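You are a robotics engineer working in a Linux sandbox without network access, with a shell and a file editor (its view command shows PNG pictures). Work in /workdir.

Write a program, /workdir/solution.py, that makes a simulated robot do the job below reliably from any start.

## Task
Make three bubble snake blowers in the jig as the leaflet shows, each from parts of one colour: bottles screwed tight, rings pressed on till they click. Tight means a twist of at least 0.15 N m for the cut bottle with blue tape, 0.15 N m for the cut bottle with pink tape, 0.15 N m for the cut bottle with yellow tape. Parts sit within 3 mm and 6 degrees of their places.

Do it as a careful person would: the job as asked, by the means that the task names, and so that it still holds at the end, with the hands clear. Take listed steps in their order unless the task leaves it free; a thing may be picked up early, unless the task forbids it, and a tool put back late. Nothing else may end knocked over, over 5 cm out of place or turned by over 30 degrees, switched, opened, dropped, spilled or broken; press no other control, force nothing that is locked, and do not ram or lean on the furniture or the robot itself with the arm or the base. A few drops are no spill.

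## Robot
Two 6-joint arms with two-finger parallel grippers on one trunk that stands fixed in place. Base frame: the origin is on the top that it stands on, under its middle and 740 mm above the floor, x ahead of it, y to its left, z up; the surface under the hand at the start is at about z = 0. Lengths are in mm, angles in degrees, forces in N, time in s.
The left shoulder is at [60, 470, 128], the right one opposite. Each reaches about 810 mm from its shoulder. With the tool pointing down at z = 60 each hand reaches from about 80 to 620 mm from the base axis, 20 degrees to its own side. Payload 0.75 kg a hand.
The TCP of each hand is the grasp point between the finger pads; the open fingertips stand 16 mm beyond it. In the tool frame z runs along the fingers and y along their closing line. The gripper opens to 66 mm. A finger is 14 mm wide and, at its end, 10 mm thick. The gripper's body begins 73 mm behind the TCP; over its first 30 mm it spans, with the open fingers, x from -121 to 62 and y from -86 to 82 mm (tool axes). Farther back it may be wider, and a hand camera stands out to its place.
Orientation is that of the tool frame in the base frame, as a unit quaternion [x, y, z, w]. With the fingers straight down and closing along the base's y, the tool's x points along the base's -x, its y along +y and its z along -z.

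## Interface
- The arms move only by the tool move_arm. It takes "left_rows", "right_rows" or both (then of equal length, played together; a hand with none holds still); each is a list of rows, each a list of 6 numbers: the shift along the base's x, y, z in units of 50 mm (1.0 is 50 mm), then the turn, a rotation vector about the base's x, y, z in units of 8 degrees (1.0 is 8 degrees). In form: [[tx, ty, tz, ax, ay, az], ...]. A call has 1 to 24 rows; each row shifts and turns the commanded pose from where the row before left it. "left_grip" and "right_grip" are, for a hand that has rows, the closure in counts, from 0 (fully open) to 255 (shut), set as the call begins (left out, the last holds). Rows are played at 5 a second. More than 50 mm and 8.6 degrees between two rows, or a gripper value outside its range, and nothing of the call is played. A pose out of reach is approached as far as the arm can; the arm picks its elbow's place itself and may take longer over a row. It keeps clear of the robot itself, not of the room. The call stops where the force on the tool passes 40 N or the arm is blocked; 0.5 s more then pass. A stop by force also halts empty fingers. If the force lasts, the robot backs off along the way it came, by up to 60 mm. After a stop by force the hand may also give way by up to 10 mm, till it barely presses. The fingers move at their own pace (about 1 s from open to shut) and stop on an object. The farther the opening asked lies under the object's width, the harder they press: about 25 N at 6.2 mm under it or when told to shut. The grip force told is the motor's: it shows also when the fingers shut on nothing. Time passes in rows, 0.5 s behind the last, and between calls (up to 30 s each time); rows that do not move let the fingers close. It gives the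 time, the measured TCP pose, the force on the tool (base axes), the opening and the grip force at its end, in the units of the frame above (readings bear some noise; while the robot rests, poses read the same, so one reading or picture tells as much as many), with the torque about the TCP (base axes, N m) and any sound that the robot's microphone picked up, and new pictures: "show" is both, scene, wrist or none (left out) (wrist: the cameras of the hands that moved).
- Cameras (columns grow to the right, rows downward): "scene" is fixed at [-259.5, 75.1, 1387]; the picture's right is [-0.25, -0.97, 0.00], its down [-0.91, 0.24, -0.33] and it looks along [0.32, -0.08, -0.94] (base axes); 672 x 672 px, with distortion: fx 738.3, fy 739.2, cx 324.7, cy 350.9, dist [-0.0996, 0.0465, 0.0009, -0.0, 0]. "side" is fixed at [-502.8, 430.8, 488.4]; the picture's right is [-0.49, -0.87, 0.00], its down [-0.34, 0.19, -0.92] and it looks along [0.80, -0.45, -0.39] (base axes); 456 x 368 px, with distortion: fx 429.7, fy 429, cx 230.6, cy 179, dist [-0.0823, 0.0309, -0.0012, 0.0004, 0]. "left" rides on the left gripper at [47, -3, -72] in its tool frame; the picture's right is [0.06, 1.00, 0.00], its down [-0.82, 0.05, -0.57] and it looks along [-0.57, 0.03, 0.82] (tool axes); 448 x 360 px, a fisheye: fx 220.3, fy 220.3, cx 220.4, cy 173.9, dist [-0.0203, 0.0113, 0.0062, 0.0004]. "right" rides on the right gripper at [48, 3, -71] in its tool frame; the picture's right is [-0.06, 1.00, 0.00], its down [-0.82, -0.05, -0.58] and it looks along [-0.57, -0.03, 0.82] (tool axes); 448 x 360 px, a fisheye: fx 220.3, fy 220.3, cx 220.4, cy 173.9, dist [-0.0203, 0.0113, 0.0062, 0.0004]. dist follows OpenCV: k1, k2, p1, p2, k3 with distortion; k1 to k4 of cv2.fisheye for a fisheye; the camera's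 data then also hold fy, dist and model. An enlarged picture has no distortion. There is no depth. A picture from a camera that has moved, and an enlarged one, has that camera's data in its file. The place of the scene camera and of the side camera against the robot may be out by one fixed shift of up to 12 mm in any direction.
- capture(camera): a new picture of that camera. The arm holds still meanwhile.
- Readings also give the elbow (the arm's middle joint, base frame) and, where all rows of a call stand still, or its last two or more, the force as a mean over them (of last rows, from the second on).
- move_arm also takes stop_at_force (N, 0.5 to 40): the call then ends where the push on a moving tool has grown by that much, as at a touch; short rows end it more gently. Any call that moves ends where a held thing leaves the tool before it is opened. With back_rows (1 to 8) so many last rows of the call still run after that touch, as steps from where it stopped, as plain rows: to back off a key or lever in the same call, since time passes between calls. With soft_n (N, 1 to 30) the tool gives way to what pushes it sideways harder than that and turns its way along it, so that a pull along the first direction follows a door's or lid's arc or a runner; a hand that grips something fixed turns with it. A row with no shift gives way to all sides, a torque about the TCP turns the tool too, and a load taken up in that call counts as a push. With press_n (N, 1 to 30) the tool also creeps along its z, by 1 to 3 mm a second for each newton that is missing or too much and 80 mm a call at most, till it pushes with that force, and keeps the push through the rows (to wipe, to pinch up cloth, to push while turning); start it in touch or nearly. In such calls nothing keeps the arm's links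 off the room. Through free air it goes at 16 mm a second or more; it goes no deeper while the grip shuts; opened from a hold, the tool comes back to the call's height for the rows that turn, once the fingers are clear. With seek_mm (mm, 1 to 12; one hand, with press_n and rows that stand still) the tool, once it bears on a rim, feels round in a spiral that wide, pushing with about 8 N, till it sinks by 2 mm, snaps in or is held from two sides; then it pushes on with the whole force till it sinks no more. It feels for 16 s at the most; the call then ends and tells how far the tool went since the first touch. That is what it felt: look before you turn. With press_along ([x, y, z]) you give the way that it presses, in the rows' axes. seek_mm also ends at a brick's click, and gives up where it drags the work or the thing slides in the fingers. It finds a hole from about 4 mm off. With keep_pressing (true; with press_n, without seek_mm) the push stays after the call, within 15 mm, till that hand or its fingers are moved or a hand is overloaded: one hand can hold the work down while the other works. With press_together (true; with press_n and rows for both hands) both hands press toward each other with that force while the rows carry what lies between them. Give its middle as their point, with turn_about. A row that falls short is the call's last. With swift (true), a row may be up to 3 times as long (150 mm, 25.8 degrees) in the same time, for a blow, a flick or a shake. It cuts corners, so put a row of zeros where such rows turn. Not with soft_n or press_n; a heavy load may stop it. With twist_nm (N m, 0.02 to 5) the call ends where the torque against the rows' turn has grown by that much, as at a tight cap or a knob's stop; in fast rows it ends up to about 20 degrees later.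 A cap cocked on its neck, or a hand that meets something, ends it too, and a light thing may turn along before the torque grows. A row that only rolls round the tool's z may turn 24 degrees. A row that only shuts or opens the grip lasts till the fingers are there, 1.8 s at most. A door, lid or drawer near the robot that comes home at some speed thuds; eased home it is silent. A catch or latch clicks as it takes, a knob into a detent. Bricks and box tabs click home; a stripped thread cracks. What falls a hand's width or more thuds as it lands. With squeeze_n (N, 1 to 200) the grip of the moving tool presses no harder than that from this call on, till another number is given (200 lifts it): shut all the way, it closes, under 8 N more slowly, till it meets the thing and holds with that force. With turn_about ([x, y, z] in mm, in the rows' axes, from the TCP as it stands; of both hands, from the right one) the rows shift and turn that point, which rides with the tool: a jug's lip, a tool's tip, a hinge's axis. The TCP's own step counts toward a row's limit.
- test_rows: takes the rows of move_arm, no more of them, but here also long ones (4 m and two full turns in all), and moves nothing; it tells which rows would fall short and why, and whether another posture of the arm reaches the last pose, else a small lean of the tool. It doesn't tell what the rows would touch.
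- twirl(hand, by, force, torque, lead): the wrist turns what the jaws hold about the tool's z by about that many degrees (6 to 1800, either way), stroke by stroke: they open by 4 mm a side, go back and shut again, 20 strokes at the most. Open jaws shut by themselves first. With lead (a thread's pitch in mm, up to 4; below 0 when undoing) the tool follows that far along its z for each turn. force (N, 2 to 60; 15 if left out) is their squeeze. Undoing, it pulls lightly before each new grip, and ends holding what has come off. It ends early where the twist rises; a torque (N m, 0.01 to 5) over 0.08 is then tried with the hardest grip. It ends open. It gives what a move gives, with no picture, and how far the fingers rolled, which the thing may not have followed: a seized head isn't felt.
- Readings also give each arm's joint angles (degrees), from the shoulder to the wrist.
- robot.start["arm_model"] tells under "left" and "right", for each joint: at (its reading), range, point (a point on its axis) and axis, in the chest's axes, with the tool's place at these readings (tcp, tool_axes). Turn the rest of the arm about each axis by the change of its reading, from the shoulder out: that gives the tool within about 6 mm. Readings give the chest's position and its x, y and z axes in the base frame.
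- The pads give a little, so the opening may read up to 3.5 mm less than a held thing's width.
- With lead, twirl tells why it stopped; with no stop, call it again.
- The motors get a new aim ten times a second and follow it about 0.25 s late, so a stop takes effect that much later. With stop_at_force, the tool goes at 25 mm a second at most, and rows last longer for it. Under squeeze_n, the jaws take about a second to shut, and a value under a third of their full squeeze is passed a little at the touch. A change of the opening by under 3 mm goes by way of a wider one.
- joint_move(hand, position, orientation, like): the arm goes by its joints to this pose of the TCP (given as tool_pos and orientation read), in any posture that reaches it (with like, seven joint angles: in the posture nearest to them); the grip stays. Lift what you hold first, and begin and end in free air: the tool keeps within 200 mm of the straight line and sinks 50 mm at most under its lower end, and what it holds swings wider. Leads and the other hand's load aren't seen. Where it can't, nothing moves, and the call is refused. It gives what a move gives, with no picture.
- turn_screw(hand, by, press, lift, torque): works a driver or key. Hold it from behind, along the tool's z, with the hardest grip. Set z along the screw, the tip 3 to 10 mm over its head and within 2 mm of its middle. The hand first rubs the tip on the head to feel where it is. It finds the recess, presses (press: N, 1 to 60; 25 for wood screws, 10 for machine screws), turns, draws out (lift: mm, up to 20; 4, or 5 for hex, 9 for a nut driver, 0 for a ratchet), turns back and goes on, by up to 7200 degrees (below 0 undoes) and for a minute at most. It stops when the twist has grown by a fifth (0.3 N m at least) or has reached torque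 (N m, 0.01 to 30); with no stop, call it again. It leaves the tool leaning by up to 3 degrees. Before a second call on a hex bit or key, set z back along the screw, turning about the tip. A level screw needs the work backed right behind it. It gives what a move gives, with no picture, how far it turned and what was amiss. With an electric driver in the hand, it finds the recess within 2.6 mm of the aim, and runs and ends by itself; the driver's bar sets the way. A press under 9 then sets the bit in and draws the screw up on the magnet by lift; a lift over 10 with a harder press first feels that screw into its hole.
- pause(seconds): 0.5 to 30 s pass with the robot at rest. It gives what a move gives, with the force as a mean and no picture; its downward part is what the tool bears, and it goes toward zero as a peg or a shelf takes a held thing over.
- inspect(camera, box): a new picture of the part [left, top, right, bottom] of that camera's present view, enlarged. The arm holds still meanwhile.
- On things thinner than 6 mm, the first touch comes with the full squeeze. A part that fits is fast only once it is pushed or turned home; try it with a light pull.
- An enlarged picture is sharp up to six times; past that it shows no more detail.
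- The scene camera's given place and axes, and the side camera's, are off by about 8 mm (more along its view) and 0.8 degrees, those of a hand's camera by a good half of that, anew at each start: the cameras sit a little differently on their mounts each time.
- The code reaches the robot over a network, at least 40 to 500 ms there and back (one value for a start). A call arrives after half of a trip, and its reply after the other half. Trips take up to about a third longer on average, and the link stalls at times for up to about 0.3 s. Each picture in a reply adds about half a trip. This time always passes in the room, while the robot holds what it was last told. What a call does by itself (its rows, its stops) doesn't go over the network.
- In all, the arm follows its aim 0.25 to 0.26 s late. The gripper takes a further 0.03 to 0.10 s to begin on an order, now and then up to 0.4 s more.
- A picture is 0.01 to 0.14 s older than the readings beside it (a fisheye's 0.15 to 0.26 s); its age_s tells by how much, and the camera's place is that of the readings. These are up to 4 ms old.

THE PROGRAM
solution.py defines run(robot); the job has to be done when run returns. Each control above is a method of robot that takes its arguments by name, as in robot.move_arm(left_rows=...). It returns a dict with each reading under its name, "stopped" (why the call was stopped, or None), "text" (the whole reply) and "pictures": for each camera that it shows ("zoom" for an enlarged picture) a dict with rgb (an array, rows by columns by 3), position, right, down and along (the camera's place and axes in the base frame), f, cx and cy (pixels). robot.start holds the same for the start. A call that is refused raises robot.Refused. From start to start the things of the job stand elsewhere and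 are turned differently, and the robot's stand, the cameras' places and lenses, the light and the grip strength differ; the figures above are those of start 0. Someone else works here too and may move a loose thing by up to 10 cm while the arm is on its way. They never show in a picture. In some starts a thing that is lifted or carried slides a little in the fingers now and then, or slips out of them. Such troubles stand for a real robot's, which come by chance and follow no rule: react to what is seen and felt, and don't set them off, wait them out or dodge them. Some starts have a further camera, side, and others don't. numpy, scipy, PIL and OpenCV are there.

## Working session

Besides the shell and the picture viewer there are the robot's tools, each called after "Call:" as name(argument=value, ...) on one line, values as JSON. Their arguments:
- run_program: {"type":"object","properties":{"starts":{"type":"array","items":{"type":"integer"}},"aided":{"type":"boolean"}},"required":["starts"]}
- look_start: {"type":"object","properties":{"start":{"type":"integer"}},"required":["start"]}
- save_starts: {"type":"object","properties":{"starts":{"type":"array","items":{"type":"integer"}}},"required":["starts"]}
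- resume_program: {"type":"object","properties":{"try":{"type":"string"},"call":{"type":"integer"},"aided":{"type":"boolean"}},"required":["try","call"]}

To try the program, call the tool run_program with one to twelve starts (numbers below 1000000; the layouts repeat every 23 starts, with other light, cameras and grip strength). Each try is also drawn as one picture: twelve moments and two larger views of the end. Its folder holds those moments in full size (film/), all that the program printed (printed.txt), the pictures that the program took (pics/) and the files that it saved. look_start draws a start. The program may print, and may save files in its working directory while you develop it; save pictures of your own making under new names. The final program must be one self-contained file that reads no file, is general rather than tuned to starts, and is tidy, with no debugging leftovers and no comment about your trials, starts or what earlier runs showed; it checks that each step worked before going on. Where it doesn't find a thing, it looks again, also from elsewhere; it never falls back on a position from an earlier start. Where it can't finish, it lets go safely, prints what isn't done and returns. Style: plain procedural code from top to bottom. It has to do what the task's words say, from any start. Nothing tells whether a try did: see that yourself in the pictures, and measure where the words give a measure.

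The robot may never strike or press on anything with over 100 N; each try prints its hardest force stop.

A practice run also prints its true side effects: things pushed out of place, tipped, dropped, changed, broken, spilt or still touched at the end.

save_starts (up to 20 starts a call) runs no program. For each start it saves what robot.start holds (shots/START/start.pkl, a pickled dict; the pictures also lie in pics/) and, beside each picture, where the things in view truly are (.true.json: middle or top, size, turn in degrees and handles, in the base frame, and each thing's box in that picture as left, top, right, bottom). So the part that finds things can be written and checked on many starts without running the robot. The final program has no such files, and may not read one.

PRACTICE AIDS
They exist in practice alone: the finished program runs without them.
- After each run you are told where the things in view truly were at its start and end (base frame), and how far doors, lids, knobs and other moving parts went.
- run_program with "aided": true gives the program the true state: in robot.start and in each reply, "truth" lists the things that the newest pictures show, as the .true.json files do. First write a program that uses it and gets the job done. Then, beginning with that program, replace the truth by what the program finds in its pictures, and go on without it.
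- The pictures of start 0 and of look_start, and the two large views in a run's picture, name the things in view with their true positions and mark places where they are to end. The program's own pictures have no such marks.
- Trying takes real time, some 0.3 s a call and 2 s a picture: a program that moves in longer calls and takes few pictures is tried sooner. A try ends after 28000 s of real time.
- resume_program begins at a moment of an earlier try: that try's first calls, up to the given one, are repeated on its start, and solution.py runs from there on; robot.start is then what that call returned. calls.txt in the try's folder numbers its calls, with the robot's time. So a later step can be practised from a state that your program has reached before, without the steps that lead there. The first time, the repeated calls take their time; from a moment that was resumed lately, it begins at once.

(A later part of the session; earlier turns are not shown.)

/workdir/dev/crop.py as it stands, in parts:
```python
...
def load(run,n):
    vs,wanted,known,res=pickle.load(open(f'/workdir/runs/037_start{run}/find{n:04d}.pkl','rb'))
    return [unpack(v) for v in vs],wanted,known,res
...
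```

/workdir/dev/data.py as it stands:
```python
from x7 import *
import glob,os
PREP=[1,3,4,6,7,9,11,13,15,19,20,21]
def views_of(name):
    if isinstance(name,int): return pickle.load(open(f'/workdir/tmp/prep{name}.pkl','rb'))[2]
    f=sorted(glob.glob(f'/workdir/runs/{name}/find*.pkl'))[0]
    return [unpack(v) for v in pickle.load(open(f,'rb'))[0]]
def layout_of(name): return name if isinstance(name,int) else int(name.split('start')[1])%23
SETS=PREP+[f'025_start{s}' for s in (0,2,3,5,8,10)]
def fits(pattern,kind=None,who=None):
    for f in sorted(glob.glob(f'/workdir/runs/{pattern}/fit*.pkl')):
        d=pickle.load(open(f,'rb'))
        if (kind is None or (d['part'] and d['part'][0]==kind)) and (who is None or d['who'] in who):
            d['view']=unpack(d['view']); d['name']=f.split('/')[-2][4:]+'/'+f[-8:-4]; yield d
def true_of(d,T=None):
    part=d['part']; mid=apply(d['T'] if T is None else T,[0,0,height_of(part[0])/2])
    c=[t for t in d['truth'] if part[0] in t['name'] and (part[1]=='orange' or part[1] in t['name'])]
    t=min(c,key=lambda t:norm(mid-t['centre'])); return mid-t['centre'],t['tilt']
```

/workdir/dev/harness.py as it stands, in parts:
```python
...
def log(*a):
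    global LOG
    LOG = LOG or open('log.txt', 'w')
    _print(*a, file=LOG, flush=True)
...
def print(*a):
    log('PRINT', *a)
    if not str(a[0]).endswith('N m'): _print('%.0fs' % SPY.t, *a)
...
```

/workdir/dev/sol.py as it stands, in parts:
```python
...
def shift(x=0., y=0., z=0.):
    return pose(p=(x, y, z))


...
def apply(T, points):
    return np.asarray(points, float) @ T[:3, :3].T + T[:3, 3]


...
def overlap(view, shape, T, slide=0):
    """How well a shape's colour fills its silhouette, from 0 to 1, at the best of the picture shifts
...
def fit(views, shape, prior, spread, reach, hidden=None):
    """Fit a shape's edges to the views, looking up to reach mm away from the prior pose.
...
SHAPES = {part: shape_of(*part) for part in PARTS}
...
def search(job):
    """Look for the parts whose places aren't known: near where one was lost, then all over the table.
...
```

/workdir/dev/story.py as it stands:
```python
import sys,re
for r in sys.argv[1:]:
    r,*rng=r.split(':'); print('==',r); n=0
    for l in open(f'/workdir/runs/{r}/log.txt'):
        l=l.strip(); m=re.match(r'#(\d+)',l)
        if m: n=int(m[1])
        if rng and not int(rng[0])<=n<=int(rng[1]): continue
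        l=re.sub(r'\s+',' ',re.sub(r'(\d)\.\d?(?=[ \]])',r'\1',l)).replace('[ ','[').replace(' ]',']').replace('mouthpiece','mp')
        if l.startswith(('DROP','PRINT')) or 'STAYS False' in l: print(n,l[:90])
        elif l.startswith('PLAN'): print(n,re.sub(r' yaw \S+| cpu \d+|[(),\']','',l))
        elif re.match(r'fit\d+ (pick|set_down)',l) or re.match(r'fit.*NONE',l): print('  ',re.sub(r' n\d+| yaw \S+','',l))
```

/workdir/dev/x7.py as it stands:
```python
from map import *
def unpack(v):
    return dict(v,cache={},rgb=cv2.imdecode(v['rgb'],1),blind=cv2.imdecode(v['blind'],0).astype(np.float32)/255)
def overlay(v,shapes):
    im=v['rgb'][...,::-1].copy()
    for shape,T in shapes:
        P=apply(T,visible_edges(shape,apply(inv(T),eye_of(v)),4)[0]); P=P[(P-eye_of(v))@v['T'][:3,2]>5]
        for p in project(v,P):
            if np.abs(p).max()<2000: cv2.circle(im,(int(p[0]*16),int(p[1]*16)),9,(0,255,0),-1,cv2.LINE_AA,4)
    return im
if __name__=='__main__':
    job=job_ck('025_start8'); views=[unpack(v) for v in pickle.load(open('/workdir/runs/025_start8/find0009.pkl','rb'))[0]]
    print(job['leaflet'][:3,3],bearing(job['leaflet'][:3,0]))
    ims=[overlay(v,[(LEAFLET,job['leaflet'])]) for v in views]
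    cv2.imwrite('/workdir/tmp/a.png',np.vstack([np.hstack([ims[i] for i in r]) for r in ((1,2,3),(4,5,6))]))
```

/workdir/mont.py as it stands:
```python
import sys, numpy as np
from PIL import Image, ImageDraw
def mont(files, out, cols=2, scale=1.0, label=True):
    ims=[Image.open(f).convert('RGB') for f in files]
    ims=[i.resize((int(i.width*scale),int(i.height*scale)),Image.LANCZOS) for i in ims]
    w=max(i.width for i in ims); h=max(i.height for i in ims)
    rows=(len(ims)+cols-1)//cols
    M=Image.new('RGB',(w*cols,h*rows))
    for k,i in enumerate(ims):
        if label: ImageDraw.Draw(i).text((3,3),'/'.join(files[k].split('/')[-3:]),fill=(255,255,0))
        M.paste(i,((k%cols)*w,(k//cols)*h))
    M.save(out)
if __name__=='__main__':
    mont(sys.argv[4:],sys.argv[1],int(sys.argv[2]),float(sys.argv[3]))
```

```bash
cd /workdir; n=$(grep -n "yellow hood does not sit" runs/044_start420/log.txt | cut -d: -f1); sed -n "$((n-62)),$((n+2))p" runs/044_start420/log.txt | grep -v -E "zoom<|travel miss" | cut -c1-210; python3 dev/story.py 044_start420:500:930
```

```text
    turn left 35 twist 0.28 off [ 0.   1.  93.6]
#474 942s turn<tighten  right_rows=2 press_n=4  | [ 307.5 -156.9  147.7] F[-1 -3  4] Tq[0.45, -0.32, 0.4] w47.2 g13  
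    turn left 34 twist 0.39 off [ 0.1  0.5 93.7]
PRINT yellow bottle: turned by 806 degrees, to a twist of 0.39 N m
#475 943s set_fingers<open_wide  right_rows=1 squeeze_n=200 right_grip=15  | [ 306.6 -157.8  144.7] F[-2 -2  1] Tq[0.15, -0.11, 0.03] w62.3 g0  
#476 945s lift<screw  right_rows=7  | [ 306.9 -158.2  191.8] F[ 1  1 -3] Tq[0.16, -0.09, 0.01] w62.3 g0  
CHECKPOINT call 476
    PLAN ('hood', 'yellow') at [ 247.7 -537.    -0.3] lean [0. 0.] yaw -0.2 cost 2.1 right tilt 0 socket yellow -> [ 303.5 -156.1  139.5] lean [ 0.  -0.1] yaw 72.2 cpu 227
#477 948s set_fingers<pick  right_rows=1 squeeze_n=200 right_grip=0  | [ 306.3 -157.9  193.1] F[ 0  0 -3] Tq[0.12, -0.15, -0.02] w66.1 g0  
#478 953s travel<pick  right_rows=20  | [ 253.4 -543.4   70.9] F[ 5 -2  0] Tq[0.01, 0.15, 0.01] w66.1 g0  
#479 954s travel<pick  right_rows=3  | [ 255.7 -543.1   62.1] F[1 0 4] Tq[0.08, 0.15, -0.04] w66.1 g0  
    fit0481 pick hood-yellow ok n2 sup 0.42 match 0.96 moved [-0.6  1.2  0.6] [ 0.  -0.6 -0.6] -> [ 247.1 -535.8    0.3] lean [-0.6 -0. ] yaw -0.7 
#482 957s settle<pick  right_rows=2  | [ 253.  -539.7   51.1] F[0 0 4] Tq[0.1, 0.1, -0.04] w66.1 g0  
#483 958s settle<pick  right_rows=1  | [ 252.7 -539.3   47.1] F[0 0 3] Tq[0.03, 0.22, 0.02] w66.1 g0  
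    settle miss [-0.1  0.3  0.6] [ 0.  -0.1  0.1]
#484 959s settle<pick  right_rows=3  | [ 252.8 -539.1   28.2] F[1 0 3] Tq[0.06, 0.16, -0.01] w66.1 g0  
#485 960s settle<pick  right_rows=1  | [ 252.4 -538.8   23.8] F[0 0 4] Tq[0.07, 0.15, -0.01] w66.1 g0  
    settle miss [-0.4  0.5  1.4] [ 0.2  0.1 -0.3]
#486 962s set_fingers<take_hold  right_rows=1 squeeze_n=12 right_grip=255  | [ 252.  -538.7   22.3] F[0 0 3] Tq[0.02, 0.04, -0.01] w52.3 g10  
#487 964s lift<pick  right_rows=5  | [ 252.9 -540.9   58.5] F[-2  0 -3] Tq[0.02, -0.11, -0.03] w52.4 g10  
#488 971s travel<sight_seat  right_rows=24  | [ 340.  -177.3  224.6] F[-2 -3 -1] Tq[-0.01, 0.03, -0.01] w52.4 g10  
#489 973s travel<sight_seat  right_rows=6  | [ 291.8 -105.3  210.6] F[-3 -6 -2] Tq[0.07, 0.02, -0.01] w52.4 g10  
#490 974s travel<sight_seat  right_rows=2  | [ 295.8 -101.1  201.4] F[-6 -7 -4] Tq[0.16, 0.01, -0.03] w52.4 g10  
    fit0492 sight_seat bottle-yellow ok n2 sup 0.28 match 0.32 moved [0.5 1.5 1.8] [ 0.4 -0.6  0. ] -> [ 303.9 -154.5   45.4] lean [-0.5 -0.5] yaw 112.2 
#493 978s travel<bring_over  right_rows=5  | [ 310.  -151.2  210. ] F[4 7 2] Tq[0.05, -0.05, -0.03] w52.3 g10  
#494 980s travel<bring_over  right_rows=2  | [ 306.3 -150.4  200.8] F[-1 -1  2] Tq[-0.11, 0.1, -0.02] w52.3 g10  
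#495 980s measure_in_hand<bring_over  right_rows=1  | [ 306.4 -150.4  200.3] F[-1 -2  0] Tq[0.09, 0.01, 0.01] w52.3 g10  
    fit0497 measure_in_hand hood-yellow ok n2 sup 0.48 match 0.96 moved [-0.4  0.7  0.4] [ 1.3 -2.5  0.3] -> [ 302.4 -156.   178.2] lean [-2.6 -1.7] yaw 72.6 
#498 983s settle<hold_over  right_rows=2  | [ 309.4 -149.8  188.1] F[-6 -6 -3] Tq[0.13, -0.15, 0.01] w52.3 g10  
#499 984s settle<hold_over  right_rows=1  | [ 309.2 -147.7  187.7] F[-5 -6 -2] Tq[0.05, -0.12, -0.02] w52.3 g10  
    settle miss [ 0.   0.5 -0.1] [0.1 0.  0. ]
#500 986s lower<push_home  right_rows=5  | [ 308.4 -147.3  174.9] F[0 0 3] Tq[-0.12, 0.15, 0.03] w52.3 g10  
    lower to 12.0 got 12.2 off [-0.9  0.8]
#501 987s lower<push_home  right_rows=5  | [ 308.8 -147.   164.9] F[0 2 2] Tq[0.04, 0.05, 0.01] w52.3 g9  
    lower to 0.0 got 2.1 off [-0.3  1.1]
#502 988s let_go<install  right_rows=1  | [ 307.8 -147.9  164.9] F[-4 -4 -2] Tq[0.17, -0.08, -0.01] w52.3 g10  
#503 989s set_fingers<let_go  right_rows=1 squeeze_n=200 right_grip=1  | [ 308.1 -148.   164.9] F[-2 -2  0] Tq[0.01, 0.04, 0.0] w65.9 g0  
#504 991s lift<let_go  right_rows=5  | [ 309.4 -146.2  200.1] F[ 0  0 -4] Tq[0.16, -0.09, -0.01] w65.9 g0  
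    fit0506 stays_at hood-yellow ok n10 sup 0.14 match 0.84 moved [6.6 5.3 3.1] [ 1.6 -2.4 -0.3] -> [ 310.6 -149.4  144.4] lean [-2.3 -1.7] yaw 71.9 
#507 996s travel<stays_at  right_rows=9  | [ 304.  -144.2  221.3] F[ 0  1 -4] Tq[0.22, -0.04, 0.03] w65.9 g0  
    fit0509 stays_at hood-yellow ok n10 sup 0.14 match 0.67 moved [ 3.8  3.6 -0.4] [ 0.7 -0.   0.1] -> [ 307.8 -151.   141. ] lean [ 0.  -0.8] yaw 72.3 
#510 1002s travel<stays_at  right_rows=15  | [ 312.4 -153.   235.4] F[ 2  2 -1] Tq[-0.05, 0.04, 0.02] w65.9 g0  
#511 1003s travel<stays_at  right_rows=3  | [ 311.3 -151.1  217.9] F[1 1 3] Tq[-0.2, 0.04, 0.01] w65.9 g0  {'heard': 'thud'}
    fit0513 stays_at hood-yellow NONE n10 sup 0.05 match 0.05 moved [ 0.9  5.3 -0.4] [-0.3 -0.   0.1] -> [ 304.9 -149.4  141. ] lean [0.  0.3] yaw 72.3 
    STAYS False yellow hood
PRINT the yellow hood does not sit right
CHECKPOINT call 513
    PLAN ('hood', 'pink') at [ 150.3 -121.4   -1.2] lean [0. 0.] yaw 2.2 cost 2.2 right tilt 0 socket pink -> [303.8 -51.1 139.7] lean [ 0.  -0.1] yaw -20.1 cpu 235
== 044_start420
   fit0513 stays_at hood-yellow NONE sup 0.05 match 0.05 moved [0 5 -0] [-0 -0 0] -> [304 -149 141] lean [0 0]
513 STAYS False yellow hood
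513 PRINT the yellow hood does not sit right
513 PLAN hood pink at [150 -121 -1] lean [0 0] cost 2 right tilt 0 socket pink -> [303 -51 139] lean [0 -0]
   fit0518 pick hood-pink ok sup 0.38 match 0.97 moved [-0 0 0] [0 -0 -0] -> [150 -121 -0] lean [-0 -0]
542 PLAN hood blue at [80 -333 -0] lean [0 0] cost 7 right tilt 30 socket blue -> [304 53 139] lean [0 -0]
   fit0547 pick hood-blue ok sup 0.50 match 0.96 moved [-1 0 -1] [0 -0 -0] -> [79 -333 -1] lean [-0 -0]
574 PLAN none
574 PRINT no way to fit a hood
585 PLAN hood yellow at [286 -231 4] lean [-11 -7] cost 4 right tilt 13 socket yellow -> [303 -156 139] lean [0 -0]
   fit0590 pick hood-yellow ok sup 0.27 match 0.90 moved [-0 -1 25] [-11 -174 -5] -> [285 -233 29] lean [4 -4]
590 PLAN hood yellow at [285 -233 29] lean [4 -4] cost 18 right tilt 39 socket None -> [114 -84 27] lean [28 49]
   fit0595 pick hood-yellow ok sup 0.50 match 0.97 moved [-0 -2 -3] [9 -1 0] -> [285 -235 26] lean [6 4]
   fit0617 set_down hood-yellow ok sup 0.44 match 0.96 moved [-1 0 0] [-1 1 -0] -> [114 -82 28] lean [28 49]
617 PLAN hood yellow at [114 -82 28] lean [28 49] cost 8 right tilt 35 socket yellow -> [303 -156 139] lean [0 -0]
   fit0622 pick hood-yellow ok sup 0.45 match 0.94 moved [0 1 1] [0 -6 0] -> [114 -80 30] lean [28 49]
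646 PLAN ring yellow at [390 -276 0] lean [0 0] cost 2 right tilt 0 socket yellow -> [303 -156 150] lean [0 -0]
   fit0652 pick ring-yellow ok sup 0.46 match 0.78 moved [-0 0 0] [-0 0 0] -> [389 -276 0] lean [0 0]
703 PLAN ring pink at [431 -386 -0] lean [0 0] cost 2 right tilt 0 socket pink -> [303 -51 150] lean [0 -0]
   fit0708 pick ring-pink ok sup 0.36 match 0.74 moved [-0 0 1] [0 0 0] -> [430 -386 1] lean [0 -0]
729 PLAN ring blue at [462 -91 -0] lean [0 0] cost 5 right tilt 30 socket blue -> [304 53 150] lean [0 -0]
   fit0734 pick ring-blue ok sup 0.55 match 0.83 moved [-0 -0 0] [-0 0 6] -> [462 -91 0] lean [0 0]
   fit0758 sight_seat hood-blue NONE sup 0.01 match 0.02 moved [2 -1 -0] [0 0 0] -> [306 52 139] lean [0 -0]
   fit0762 sight_seat hood-blue NONE sup 0.03 match 0.05 moved [4 -1 1] [-0 0 -0] -> [308 52 140] lean [0 -0]
   fit0766 sight_seat hood-blue NONE sup 0.03 match 0.08 moved [3 -2 -1] [-0 -0 0] -> [308 51 137] lean [0 0]
766 PRINT the place for the blue ring is not to be seen
   fit0781 set_down ring-blue ok sup 0.52 match 0.89 moved [0 0 -0] [-0 -0 1] -> [150 137 -0] lean [-0 0]
787 PLAN hood blue at [400 25 7] lean [2 -18] cost 7 right tilt 47 socket blue -> [304 53 139] lean [0 -0]
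   fit0792 pick hood-blue ok sup 0.28 match 0.80 moved [2 -7 20] [104 140 32] -> [402 18 28] lean [-4 12]
792 PLAN hood blue at [402 18 28] lean [-4 12] cost 18 left tilt 37 socket None -> [279 275 27] lean [28 49]
   fit0799 pick hood-blue ok sup 0.27 match 0.92 moved [-1 -0 -3] [-0 2 0] -> [400 17 24] lean [-7 12]
   fit0823 set_down hood-blue ok sup 0.47 match 0.92 moved [-0 -0 2] [-1 1 -1] -> [279 275 29] lean [30 48]
823 PLAN hood blue at [279 275 29] lean [30 48] cost 8 left tilt 50 socket blue -> [304 53 139] lean [0 -0]
   fit0829 pick hood-blue ok sup 0.41 match 0.95 moved [-3 -0 -3] [4 -3 -1] -> [276 275 26] lean [31 47]
   fit0840 sight_seat bottle-blue NONE sup 0.11 match 0.01 moved [-1 -1 1] [0 -0 -0] -> [302 52 45] lean [-0 -0]
893 PLAN ring blue at [150 137 -0] lean [0 0] cost 2 left tilt 0 socket blue -> [304 53 150] lean [0 -0]
   fit0899 pick ring-blue ok sup 0.43 match 0.87 moved [0 -1 0] [0 0 -1] -> [150 136 0] lean [0 -0]
930 PRINT All three blowers are assembled.
```

```bash
cd /workdir; grep -E "fit07(3|4|5)|thud|lower to|^#7[345]" runs/044_start420/log.txt | awk '/#734/{p=1} /#758/{p=0} p' | grep -v zoom | cut -c1-200; grep -E "fit05(8|9)" runs/044_start419/log.txt | cut -c1-200; grep -E "stays_at hood" runs/044_start419/log.txt runs/044_start420/log.txt | cut -c1-200;  python3 mont.py tmp/m.png 4 .8 runs/044_start420/fit0492.jpg runs/044_start420/fit0497.jpg runs/044_start420/fit0506.jpg runs/044_start420/fit0509.jpg $(ls runs/044_start419/fit059*.jpg) runs/044_start419/fit0603.jpg runs/044_start419/fit0607.jpg $(ls runs/044_start420/fit074*.jpg)
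```

```text
    fit0734 pick ring-blue ok n2 sup 0.55 match 0.83 moved [-0.3 -0.   0.5] [-0.3  0.1  6.2] -> [462.7 -91.7   0.5] lean [0.1 0.3] yaw 8.9 
#735 1383s settle<pick  right_rows=2  | [460.6 -89.1  45.3] F[-4 -4  2] Tq[-0.17, 0.09, 0.01] w66.1 g0  
#736 1384s settle<pick  right_rows=3  | [459.6 -89.7  26. ] F[1 0 3] Tq[-0.13, 0.08, 0.06] w66.1 g0  
#737 1385s settle<pick  right_rows=1  | [460.3 -89.5  19.7] F[1 1 2] Tq[-0.14, 0.16, 0.03] w66.1 g0  
#738 1386s set_fingers<take_hold  right_rows=1 squeeze_n=20 right_grip=255  | [460.1 -89.1  18.9] F[-2 -2  3] Tq[0.17, -0.08, 0.02] w58.6 g19  
#739 1388s lift<pick  right_rows=5  | [460.9 -87.5  51.8] F[ 1  1 -6] Tq[0.13, -0.1, -0.02] w58.6 g19  
#740 1392s travel<sight_seat  right_rows=15  | [294.8  75.5 263.1] F[ -4 -12  -6] Tq[0.14, -0.03, 0.03] w58.6 g19  
#741 1393s travel<sight_seat  right_rows=2  | [299.4  77.1 235.1] F[0 1 2] Tq[-0.06, -0.02, -0.01] w58.6 g18  
    fit0743 sight_seat hood-blue ok n2 sup 0.43 match 0.95 moved [-0.2  0.   0.8] [ 0.3 -0.9 -0.7] -> [303.9  53.9 140.6] lean [-0.9 -0.3] yaw -160.5 
#744 1396s travel<bring_over  right_rows=4  | [302.   54.6 209.7] F[ 6 12  3] Tq[-0.16, 0.01, -0.03] w58.6 g19  
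#745 1397s travel<bring_over  right_rows=1  | [301.7  53.8 208.8] F[ 6 14  2] Tq[-0.13, 0.05, 0.0] w58.6 g19  
#746 1398s measure_in_hand<bring_over  right_rows=1  | [301.6  53.7 208.9] F[ 5 13  3] Tq[-0.16, 0.02, -0.03] w58.6 g18  
    fit0748 measure_in_hand ring-blue ok n2 sup 0.53 match 0.86 moved [ 0.3 -0.6  1.3] [ 0.  -0.2  0.1] -> [304.   51.5 190.3] lean [-0.1 -0.3] yaw 20.3 
#749 1401s settle<hold_over  right_rows=3  | [301.4  54.5 191. ] F[-2 -3  0] Tq[0.06, 0.03, 0.02] w58.6 g18  
#750 1402s settle<hold_over  right_rows=1  | [301.9  56.  188.3] F[ 0 -1  3] Tq[-0.15, 0.01, -0.02] w58.6 g18  
#751 1403s settle<hold_over  right_rows=1  | [301.   56.5 186.3] F[-1 -2  1] Tq[0.03, -0.05, 0.01] w58.6 g19  
#752 1404s lower<push_home  right_rows=4  | [302.6  56.3 178.6] F[ 3  7 12] Tq[-0.13, -0.04, 0.01] w58.6 g19  
    lower to 6.0 got 8.3 off [1.4 0.3]
#753 1406s lower<push_home  right_rows=3  | [302.2  55.6 175.5] F[ 3  4 12] Tq[-0.16, -0.02, 0.0] w59.1 g19  
    lower to 0.0 got 5.2 off [ 1.1 -0.3]
#754 1407s lift<install  right_rows=4  | [300.9  55.8 202.2] F[ 0  2 -4] Tq[0.12, -0.11, 0.0] w58.8 g19  
#755 1409s travel<sight_seat  right_rows=4  | [274.9  76.6 261.7] F[ -3 -12  -6] Tq[0.19, -0.03, 0.02] w58.8 g19  
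#756 1410s travel<sight_seat  right_rows=2  | [275.5  78.6 245.4] F[0 2 3] Tq[-0.18, 0.03, -0.06] w58.8 g19  
    fit0585 sight_seat hood-pink ok n2 sup 0.45 match 0.93 moved [ 0.1 -2.3  0.9] [ 0.2 -0.  -0.3] -> [307.9 -99.8 140.8] lean [-0.  -0.3] yaw 75.9 
    fit0589 measure_in_hand ring-pink ok n22 sup 0.44 match 0.69 moved [-0.  -0.3  1.9] [ 1.4 -3.4 -0.8] -> [ 307.9 -101.4  189.1] lean [-3.3 -1.8] yaw 55.6 
runs/044_start419/log.txt:    fit0469 stays_at hood-yellow ok n2 sup 0.51 match 0.97 moved [ 0.8 -0.7 -0.9] [ 0.7 -0.6  0.1] -> [ 309.2 -203.4  140.6] lean [-0.6 -0.7] yaw -112.9 
runs/044_start419/log.txt:    fit0499 stays_at hood-blue ok n2 sup 0.43 match 0.94 moved [ 0.  -0.1 -0.6] [ 2.2 -1.1 -1.7] -> [306.2   6.9 140.4] lean [-1.1 -2.2] yaw 40.8 
runs/044_start419/log.txt:    fit0528 stays_at hood-pink ok n2 sup 0.50 match 0.95 moved [-1.3 -0.6 -1.1] [0.5 0.2 1.4] -> [306.5 -98.3 140.9] lean [ 0.3 -0.5] yaw 77.6 
runs/044_start419/log.txt:    fit0726 stays_at hood-pink ok n2 sup 0.49 match 0.96 moved [-1.1  0.4  0. ] [-0.3 -0.4 -0.1] -> [306.8 -93.9 141.7] lean [-0.4  0.3] yaw 36.1 
runs/044_start420/log.txt:    fit0506 stays_at hood-yellow ok n10 sup 0.14 match 0.84 moved [6.6 5.3 3.1] [ 1.6 -2.4 -0.3] -> [ 310.6 -149.4  144.4] lean [-2.3 -1.7] yaw 71.9 
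runs/044_start420/log.txt:    fit0509 stays_at hood-yellow ok n10 sup 0.14 match 0.67 moved [ 3.8  3.6 -0.4] [ 0.7 -0.   0.1] -> [ 307.8 -151.   141. ] lean [ 0.  -0.8] yaw 72.3 
runs/044_start420/log.txt:    fit0513 stays_at hood-yellow NONE n10 sup 0.05 match 0.05 moved [ 0.9  5.3 -0.4] [-0.3 -0.   0.1] -> [ 304.9 -149.4  141. ] lean [0.  0.3] yaw 72.3 
runs/044_start420/log.txt:    fit0542 stays_at hood-pink ok n2 sup 0.51 match 0.96 moved [-0.5 -0.7 -0.3] [ 0.9 -0.2  1.5] -> [303.  -50.1 140.8] lean [-0.1 -1. ] yaw -18.7 
runs/044_start420/log.txt:    fit0574 stays_at hood-blue ok n2 sup 0.69 match 0.97 moved [ 0.1  0.1 -2. ] [-0.   0.1  0. ] -> [305.6  54.2 139.4] lean [ 0.2 -0. ] yaw -159.7 
runs/044_start420/log.txt:    fit0646 stays_at hood-yellow ok n2 sup 0.44 match 0.96 moved [ 1.6 -0.9  1. ] [-0.1  0.4 -1.1] -> [ 303.9 -156.4  141.6] lean [ 0.4 -0. ] yaw 91.1 
runs/044_start420/log.txt:    fit0893 stays_at hood-blue ok n2 sup 0.45 match 0.97 moved [ 1.3 -2.1 -1.4] [-0.3  0.1 -0. ] -> [302.2  51.9 139. ] lean [0.2 0.2] yaw -39.7 ls: cannot access 'runs/044_start419/fit059*.jpg': No such file or directory
```

View /workdir/tmp/m.png

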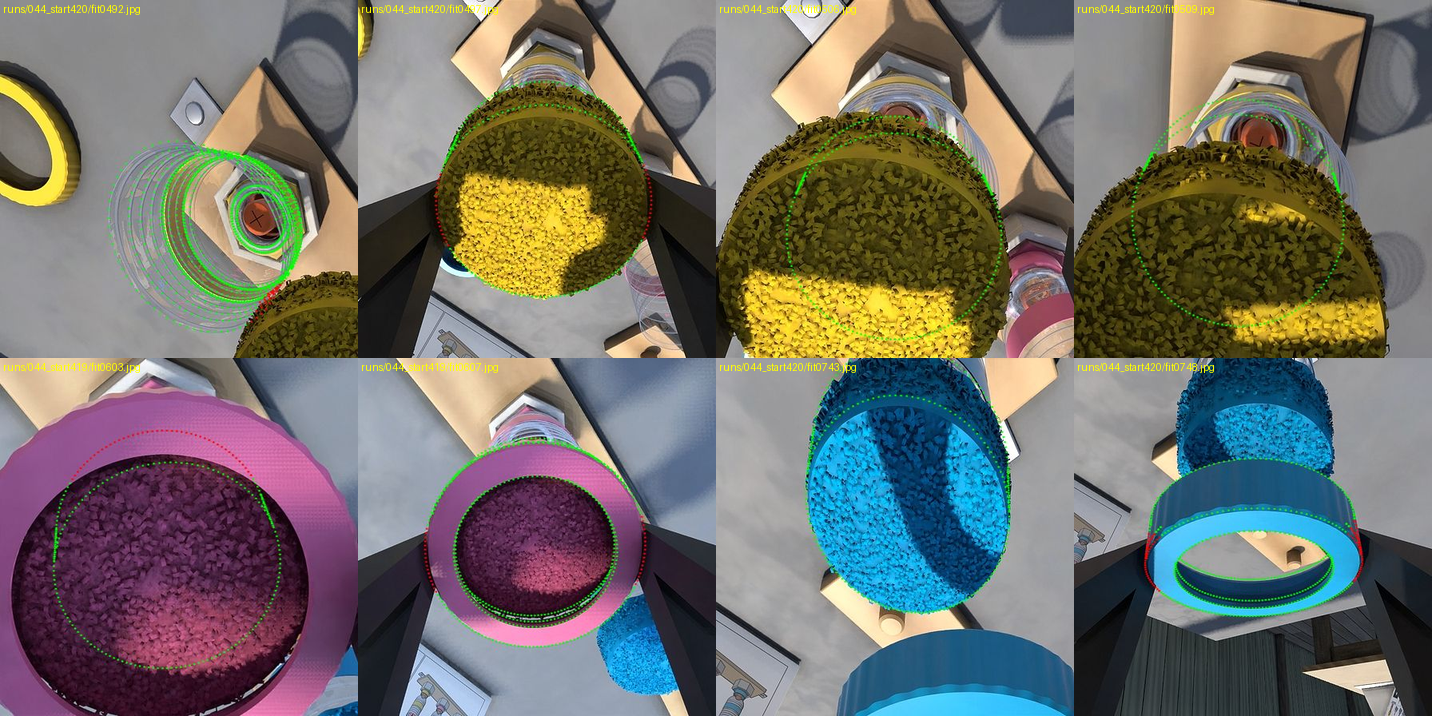

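```bash
cd /workdir; cat > dev/t42.py <<'E'
# ring pushes that stalled: heights/force, click, and whether the hood was lost after
import glob,re,sys
tot=0
for f in sorted(glob.glob('/workdir/runs/%s/log.txt'%sys.argv[1])):
    kind=None; seq=[]; out=[]; tilt=''; F=None; pend=False
    for l in open(f):
        m=re.search(r"PLAN \('(\w+)'.*tilt (\d+)",l)
        if m: kind=m[1]; tilt=m[2]
        if kind!='ring': continue
        if 'lower<push_home' in l:
            F=re.search(r'F\[(.*?)\]',l)[1].split(); snap='snap' in l or 'click' in l
        m=re.search(r'lower to (\S+) got (\S+) off \[(.*)\]',l)
        if m and F: seq.append((float(m[1]),float(m[2]),snap,int(F[2]))); F=None
        if seq and ('let_go<install' in l or 'lift<install' in l):
            tot+=1; fail='lift<' in l
            if fail or any(h>a+2.5 and h>3.3 and fz>8 for a,h,s,fz in seq):
                out.append('t%s '%tilt+' '.join('%.0f>%.1f%s/%d'%(a,h,'*'*s,fz) for a,h,s,fz in seq)+(' FAIL' if fail else '')); pend=fail
            seq=[]
        if pend and out and ('thud' in l or re.search('sight_seat hood.* NONE',l)): out[-1]+=' LOST'; pend=False
        m=re.search(r'measure_in_hand ring.*moved \[.*?\] \[(.*?)\]',l)
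        if pend and m and 'sw' not in out[-1]: out[-1]+=' sw%.0f'%sum(float(x)**2 for x in m[1].split())**.5
    for o in out: print(f.split('/')[-2].replace('_start',':'),o)
print(tot)
E
python3 dev/t42.py '0[23][5-91]_*'; python3 dev/t42.py '04[01]_*'; python3 dev/t42.py '04[234]_*'
```

```text
026:12 t0 6>10.7/7 0>7.1/16 -4>-0.7*/8
026:17 t0 6>10.6/6 0>9.4/7 -4>1.4/14 -9>-1.1/13 -16>-8.4/17 FAIL sw14
026:22 t30 6>12.3/6 0>11.8/3 -4>7.5/9 -9>5.4/14 -16>2.9/17 FAIL sw21
027:27 t15 6>8.5/7 0>5.1/12 FAIL sw11
027:32 t0 6>12.0/7 0>5.2/9 FAIL sw13
027:32 t0 6>8.7/11 FAIL sw4
027:42 t0 6>9.5/6 0>5.4/10 FAIL sw14
031:26 t30 6>8.9/8 FAIL sw0
031:36 t15 6>10.0/11 FAIL sw0
039:302 t0 6>5.7/3 0>0.2/2 -4>-2.0/5 -9>-6.2/10 -16>-10.4/11 FAIL sw4
039:302 t0 6>5.0/3 0>-1.6/3 -4>-3.7/3 -9>-6.5/5 -16>-7.8/9 FAIL sw4
039:302 t0 6>6.9/2 0>0.3/2 -4>-5.4/3 -9>-8.2/6 -16>-13.8/12 FAIL sw17
039:302 t0 6>6.8/3 0>1.5/3 -4>-2.1/3 -9>-8.2/4 -16>-14.0/4 FAIL sw6
039:302 t0 6>20.6/17 FAIL sw11
039:304 t0 6>9.1/5 0>7.7/16 FAIL sw2
039:306 t30 6>9.8/4 0>8.4/9 FAIL sw1
103
040:310 t0 6>7.5/9 0>4.3/14 -4>4.2/19 -9>4.0/21 -16>-0.6/25 FAIL LOST
040:311 t0 6>8.1/10 0>5.3/14 FAIL sw5
040:311 t0 6>8.6/10 FAIL sw1
040:313 t0 6>7.9/13 0>4.4/16 -4>3.5/18 -9>2.0/21 -16>-6.8*/19
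21
042:349 t15 6>9.9/8 FAIL sw3
043:402 t0 6>10.5/5 0>4.9/13 FAIL sw4
043:402 t30 6>4.6/9 0>4.3/7 -4>4.3/13 FAIL sw9
043:403 t15 6>9.0/9 FAIL sw2
043:404 t0 6>8.8/3 0>6.2/10 FAIL sw2
043:404 t0 6>8.7/6 0>5.5/14 FAIL sw4
043:405 t0 6>9.7/8 FAIL sw1
043:405 t15 6>9.4/7 0>4.3/11 FAIL sw11
043:406 t15 6>8.4/11 0>7.9/8 -4>6.8/10 FAIL sw6
043:406 t15 6>9.7/5 0>8.8/6 FAIL sw2
043:407 t15 6>10.1/6 0>9.7/4 FAIL sw1
043:408 t30 6>9.6/4 0>8.7/6 FAIL sw0
043:410 t30 6>9.0/12 FAIL sw2
043:411 t15 6>9.9/4 0>4.1/13 FAIL sw14
044:419 t0 6>8.1/14 0>6.9/18 FAIL sw4
044:419 t0 6>8.7/9 FAIL sw6 LOST
044:419 t0 6>5.4/4 0>-2.2/5 -4>-3.5/12 -9>-3.7/16 -16>-5.1/20 -23>-7.5/22 FAIL LOST
044:419 t15 6>8.8/13 FAIL sw6
044:420 t0 6>10.7/6 0>8.4/14 FAIL sw2
044:420 t0 6>7.5/8 0>4.3/14 FAIL sw9
044:420 t30 6>8.3/12 0>5.2/12 FAIL LOST
044:422 t0 6>8.8/9 FAIL sw1
044:422 t0 6>7.9/9 0>4.3/14 FAIL sw14
125
```

```bash
cd /workdir; cat > dev/t43.py <<'E'
# ring attempts: believed position at first contact, swing afterwards
import glob,re,sys,pickle
import numpy as np
np.set_printoptions(precision=1,suppress=True)
OFF=[(0,0),(1.3,0),(-1.3,0),(0,1.3),(0,-1.3)]
V=lambda s:np.array(s.split(),float)
ALL=[]
for f in sorted(glob.glob('/workdir/runs/04[0234]_*/log.txt')):
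    kind=None; att=[]; cur=None
    def flush():
        if att: ALL.append((f.split('/')[-2][9:],tilt,[a for a in att if 'off' in a]))
    for l in open(f):
        m=re.search(r"PLAN \('(\w+)'.*tilt (\d+)",l)
        if m: flush(); att=[]; cur=None; kind=m[1]; tilt=int(m[2])
        if kind!='ring': continue
        m=re.search(r'(fit\d+) sight_seat hood\S+ ok.*moved \[(.*?)\].*-> \[(.*?)\]',l)
        if m:
            d=pickle.load(open(f[:-7]+m[1]+'.pkl','rb')); cur=dict(seat=V(m[3]),n=len(att),eye=d['view']['T'][:3,3]); att.append(cur)
        m=re.search(r'(fit\d+) measure_in_hand ring\S+ ok.*moved \[(.*?)\] \[(.*?)\]',l)
        if m and cur is not None and 'R' not in cur:
            d=pickle.load(open(f[:-7]+m[1]+'.pkl','rb')); y=(d['view']['T']@np.linalg.inv(d['view']['on_tool']))[:3,1]; y=y[:2]/np.linalg.norm(y[:2])
            cur['R']=np.array([[y[1],-y[0]],y]); cur['mv']=V(m[2])   # rows: away from the camera side, closing axis
            if len(att)>1: r=V(m[3]); att[-2]['high']=np.array([-r[1],r[0]])
        m=re.search(r'lower to (\S+) got (\S+) off \[(.*)\]',l)
        if m and cur is not None and 'R' in cur and 'off' not in cur:
            cur['off']=V(m[3])+cur['R'].T@(np.array(OFF[min(cur['n'],4)])*[-1,-1]); cur['h']=float(m[2])
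        if cur is not None and 'let_go<install' in l: cur['ok']=True
    flush()
pickle.dump(ALL,open('/workdir/tmp/ringatt.pkl','wb'))
for name,tilt,att in ALL:
    if len(att)>1 and att[-1].get('ok'):
        g=att[-1]
        for a in att[:-1]: print(name,tilt,'high',a['R']@a.get('high',np.zeros(2)),'to success',a['R']@(g['seat'][:2]+g['off']-a['seat'][:2]-a['off']),'off',a['R']@a['off'],'dseat',a['R']@(g['seat']-a['seat'])[:2])
for t in (0,15,30):
  for ok in (True,False):
    X=np.array([a['R']@a['off'] for n,tl,att in ALL for a in att if tl==t and bool(a.get('ok'))==ok]); print(t,ok,len(X),X.mean(0),X.std(0))
E
python3 dev/t43.py
```

```text
311 0 high [5.1 0.4] to success [ 0.1 -0.7] off [0.3 0.4] dseat [0.4 0.1]
311 0 high [ 0.6 -1.1] to success [0.5 0.1] off [ 0.3 -0.5] dseat [ 0.7 -0. ]
349 15 high [-3.3 -0.3] to success [-2.9 -0.4] off [2.1 0.6] dseat [0.2 0.1]
402 0 high [1.1 3.6] to success [0.3 3.6] off [-0.2 -1.6] dseat [0.9 0.6]
403 15 high [ 2.1 -0.1] to success [-2.1  0.1] off [ 1.4 -0.8] dseat [ 0.1 -1. ]
404 0 high [1.5 0.1] to success [ 1.3 -0.5] off [-0.  -0.5] dseat [ 2.2 -0.8]
404 0 high [4.  0.2] to success [ 1.8 -1.3] off [-0.4  0.6] dseat [ 2.4 -0.5]
405 0 high [ 0.3 -0.3] to success [-0.2  0.2] off [-0.6 -0.2] dseat [-0.2 -0.6]
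405 15 high [11.3  1.3] to success [-0.2 -1.2] off [-0.3  0.9] dseat [ 0.8 -0.1]
406 15 high [5.5 1.3] to success [ 1.7 -0.8] off [-1.4  0.2] dseat [-0.1 -0.4]
406 15 high [ 1.7 -0.1] to success [ 1.2 -0. ] off [-1.4  0. ] dseat [-0.6  0.2]
407 15 high [0.1 0. ] to success [-0.7 -1.3] off [-0.2  0.1] dseat [-0.1  0.2]
408 30 high [0.2 0.1] to success [-0.2  0.4] off [-0.4 -0.3] dseat [-0.1  0.4]
410 30 high [2.3 0.1] to success [0.4 1.9] off [-1.6 -0.2] dseat [0.6 1.9]
411 15 high [13.6 -0.4] to success [ 0.3 -0.3] off [-1.6  0.2] dseat [-0.1  0.3]
419 15 high [5.7 0.4] to success [-3.4 -2.5] off [1.6 1.6] dseat [ 0.6 -0.3]
420 0 high [-1.   0.8] to success [2.8 2.7] off [-0.1 -1. ] dseat [2.  0.8]
420 0 high [ 8.9 -0.8] to success [4.5 0.9] off [-0.8  0.3] dseat [3.  0.3]
422 0 high [ 0.8 -0.1] to success [-0.   0.9] off [ 1.5 -0.8] dseat [0.2 0. ]
422 0 high [13.8 -0.7] to success [1.2 2.2] off [ 0.2 -1.7] dseat [0.2 0.4]
0 True 56 [-0.4 -0. ] [0.8 0.6]
0 False 14 [-0.2 -0.4] [0.8 0.7]
15 True 42 [-0.8  0. ] [0.6 0.7]
15 False 8 [0.  0.4] [1.4 0.7]
30 True 21 [-0.1  0. ] [0.9 1. ]
30 False 5 [-0.5 -0.3] [0.8 0.8]
```

```bash
cd /workdir; cat > dev/t44.py <<'E'
# offsets in the tool's frame (x away from the camera) at hold_over, first lower and last lower
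import glob,re,sys,pickle,collections
import numpy as np
np.set_printoptions(precision=2,suppress=True)
V=lambda s:np.array(s.split(),float)
D=collections.defaultdict(list)
for f in sorted(glob.glob('/workdir/runs/%s/log.txt'%sys.argv[1])):
    cur=None
    for l in open(f):
        m=re.search(r"PLAN \('(\w+)'.*tilt (\d+) socket (\w+)",l)
        if m: cur=dict(kind=m[1],tilt=int(m[2]),offs=[]) if m[3]!='None' else None
        if cur is None: continue
        m=re.search(r'(fit\d+) measure_in_hand \S+ ok.*moved \[(.*?)\] \[(.*?)\]',l)
        if m:
            d=pickle.load(open(f[:-7]+m[1]+'.pkl','rb')); y=(d['view']['T']@np.linalg.inv(d['view']['on_tool']))[:3,1]; y=y[:2]/np.linalg.norm(y[:2])
            cur['R']=np.array([[y[1],-y[0]],y]); cur['mv']=V(m[2]); cur['rad']=d['T'][:2,3]-[60,470 if d['view']['hand']=='left' else -470]; cur['rad']/=np.linalg.norm(cur['rad'])
        m=re.search(r'settle miss \[(.*?)\]',l)
        if m: cur['miss']=V(m[1])
        m=re.search(r'lower to (\S+) got (\S+) off \[(.*)\]',l)
        if m and 'R' in cur: cur['offs'].append(V(m[3]))
        if cur['offs'] and ('let_go<install' in l or 'lift<install' in l or 'turn<screw' in l):
            R=cur['R']; D[cur['kind'],min(cur['tilt'],30) if cur['kind']=='ring' else 0,'lift<' not in l].append(np.r_[R@cur['miss'][:2],R@cur['offs'][0],R@cur['offs'][-1],R@cur['mv'][:2],cur['mv'][2],R@cur['rad']]); cur=None
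print('kind tilt ok n | hold xy, first xy, last xy, in-hand move xyz, radial')
for k in sorted(D): X=np.array(D[k]); print(k,len(X),X.mean(0),'sd',X.std(0)[2:6])
E
python3 dev/t44.py '04[0234]_*'
```

```text
kind tilt ok n | hold xy, first xy, last xy, in-hand move xyz, radial
('bottle', 0, False) 2 [-0.    0.26 -0.84  0.84 -0.75  0.91  2.54  0.32 -0.2  -0.76 -0.65] sd [1.36 1.1  1.44 1.17]
('bottle', 0, True) 124 [ 0.11  0.02  1.02  0.76  0.65  0.27  1.75 -0.03 -1.93 -0.76 -0.64] sd [1.05 0.91 1.35 0.86]
('hood', 0, False) 3 [-0.1   0.29  0.65 -0.37  0.65 -0.37  0.38  0.12  1.23  0.61 -0.33] sd [1.74 0.36 1.74 0.36]
('hood', 0, True) 123 [-0.1  -0.04 -0.71 -0.01 -0.65  0.05  0.17  0.2   0.41  0.76  0.02] sd [1.01 0.69 1.08 0.67]
('mouthpiece', 0, False) 8 [-0.25  0.25  0.96  0.24  2.5   0.15  0.75  0.61  1.34  0.84 -0.19] sd [2.31 0.61 1.86 0.62]
('mouthpiece', 0, True) 120 [-0.15 -0.05 -0.61 -0.21  0.35 -0.04  0.13  0.23  1.02  0.87  0.15] sd [0.65 0.77 0.54 0.35]
('ring', 0, False) 8 [-0.08 -0.36 -0.09 -0.41  0.38 -0.12  0.08  0.04  1.29  0.97  0.09] sd [0.71 0.65 0.73 1.27]
('ring', 0, True) 50 [-0.08  0.04 -0.49 -0.05  0.28  0.03 -0.07  0.13  0.65  0.99 -0.02] sd [0.77 0.57 0.96 0.78]
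('ring', 14, True) 1 [ 0.04  0.31 -1.38 -0.54  0.18 -0.76  0.    0.   -1.5   0.5  -0.86] sd [0. 0. 0. 0.]
('ring', 15, False) 7 [-0.13  0.14  0.21  0.4   0.3   0.28 -0.3   0.12  0.86  1.    0.05] sd [1.39 0.69 1.34 0.75]
('ring', 15, True) 35 [ 0.01  0.07 -0.72  0.07  0.23  0.07 -0.22  0.18  0.65  0.88 -0.05] sd [0.57 0.72 0.73 0.42]
('ring', 30, False) 4 [-0.23 -0.37 -0.43 -0.12 -0.1  -0.06 -0.04  0.42  0.8   0.94  0.21] sd [0.91 0.79 0.88 0.69]
('ring', 30, True) 19 [-0.13 -0.14 -0.02  0.03 -0.14  0.06  0.23  0.11  0.07  0.06  0.05] sd [0.9  1.04 1.31 0.87]
('valve', 0, False) 8 [-0.43  0.11  0.98 -0.27  0.98 -0.27  1.16 -0.03  1.07  0.73  0.04] sd [0.77 0.8  0.77 0.8 ]
('valve', 0, True) 120 [-0.22  0.04 -0.98  0.12 -0.45  0.1  -0.05  0.4   1.07  0.93 -0.04] sd [0.9  0.78 0.9  0.72]
```

```bash
cd /workdir/dev; cat > t45.py <<'E'
from data import *
import sol as m
np.set_printoptions(precision=1,suppress=True)
def load(n):
    d=pickle.load(open('/workdir/runs/044_start420/fit%04d.pkl'%n,'rb')); d['view']=unpack(d['view']); return d
a=load(497); sh=m.SHAPES[a['part']]
job,_=pickle.load(open('/workdir/runs/044_start420/ck_476.pkl','rb')); arm=job['arms']['right']
def tool(v): return v['T']@inv(v['on_tool']@arm['mount'])@m.shift(*m.apply(v['on_tool']@arm['mount'],arm['tcp']))
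G=inv(tool(a['view']))@a['T']; print('held',G[:3,3],G[:3,2]*57)
for n in (506,509):
    d=load(n); v=d['view']; best=None
    for dy in (-8,-4,0,4,8):
      for dz in (-4,4,12):
        for dx in (-5,5):
          T,s=m.fit([v],sh,tool(v)@m.shift(dx,dy,dz)@G,[5,5,5,8,8,3],6); s+=m.overlap(v,sh,T)[0]
          if best is None or s>best[0]: best=s,T
    H=inv(tool(v))@best[1]; print(n,round(best[0],2),H[:3,3],H[:3,2]*57)
E
OMP_NUM_THREADS=1 python3 t45.py; grep -h -E "take_hold" /workdir/runs/04[34]_*/log.txt | grep "squeeze_n=12" | grep -o " w5[0-9.]*" | sort | uniq -c | tr '\n' ' '; ls /workdir/runs/044_start420/film
```

```text
held [ 2.3 -0.1 22.2] [  2.7   1.3 -56.9]
506 1.29 [ 1.9 -6.8 23.1] [  3.2   0.8 -56.9]
509 1.27 [ 3.5 -6.4 18.5] [ -9.8  -1.8 -56.1]
      2  w52.2       3  w52.3       3  w52.4       2  w52.5       4  w52.6       2  w52.7       7  w52.8       8  w52.9      11  w53.0      13  w53.1       7  w53.2       7  w53.3       2  w53.4       4  w53.5       1  w53.6       1  w53.8       1  w53.9       1  w54.0       1  w55.3 00_0s.png
01_70s.png
02_117s.png
03_175s.png
04_275s.png
05_386s.png
06_606s.png
07_843s.png
08_1039s.png
09_1214s.png
10_1494s.png
11_1692s.png
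```

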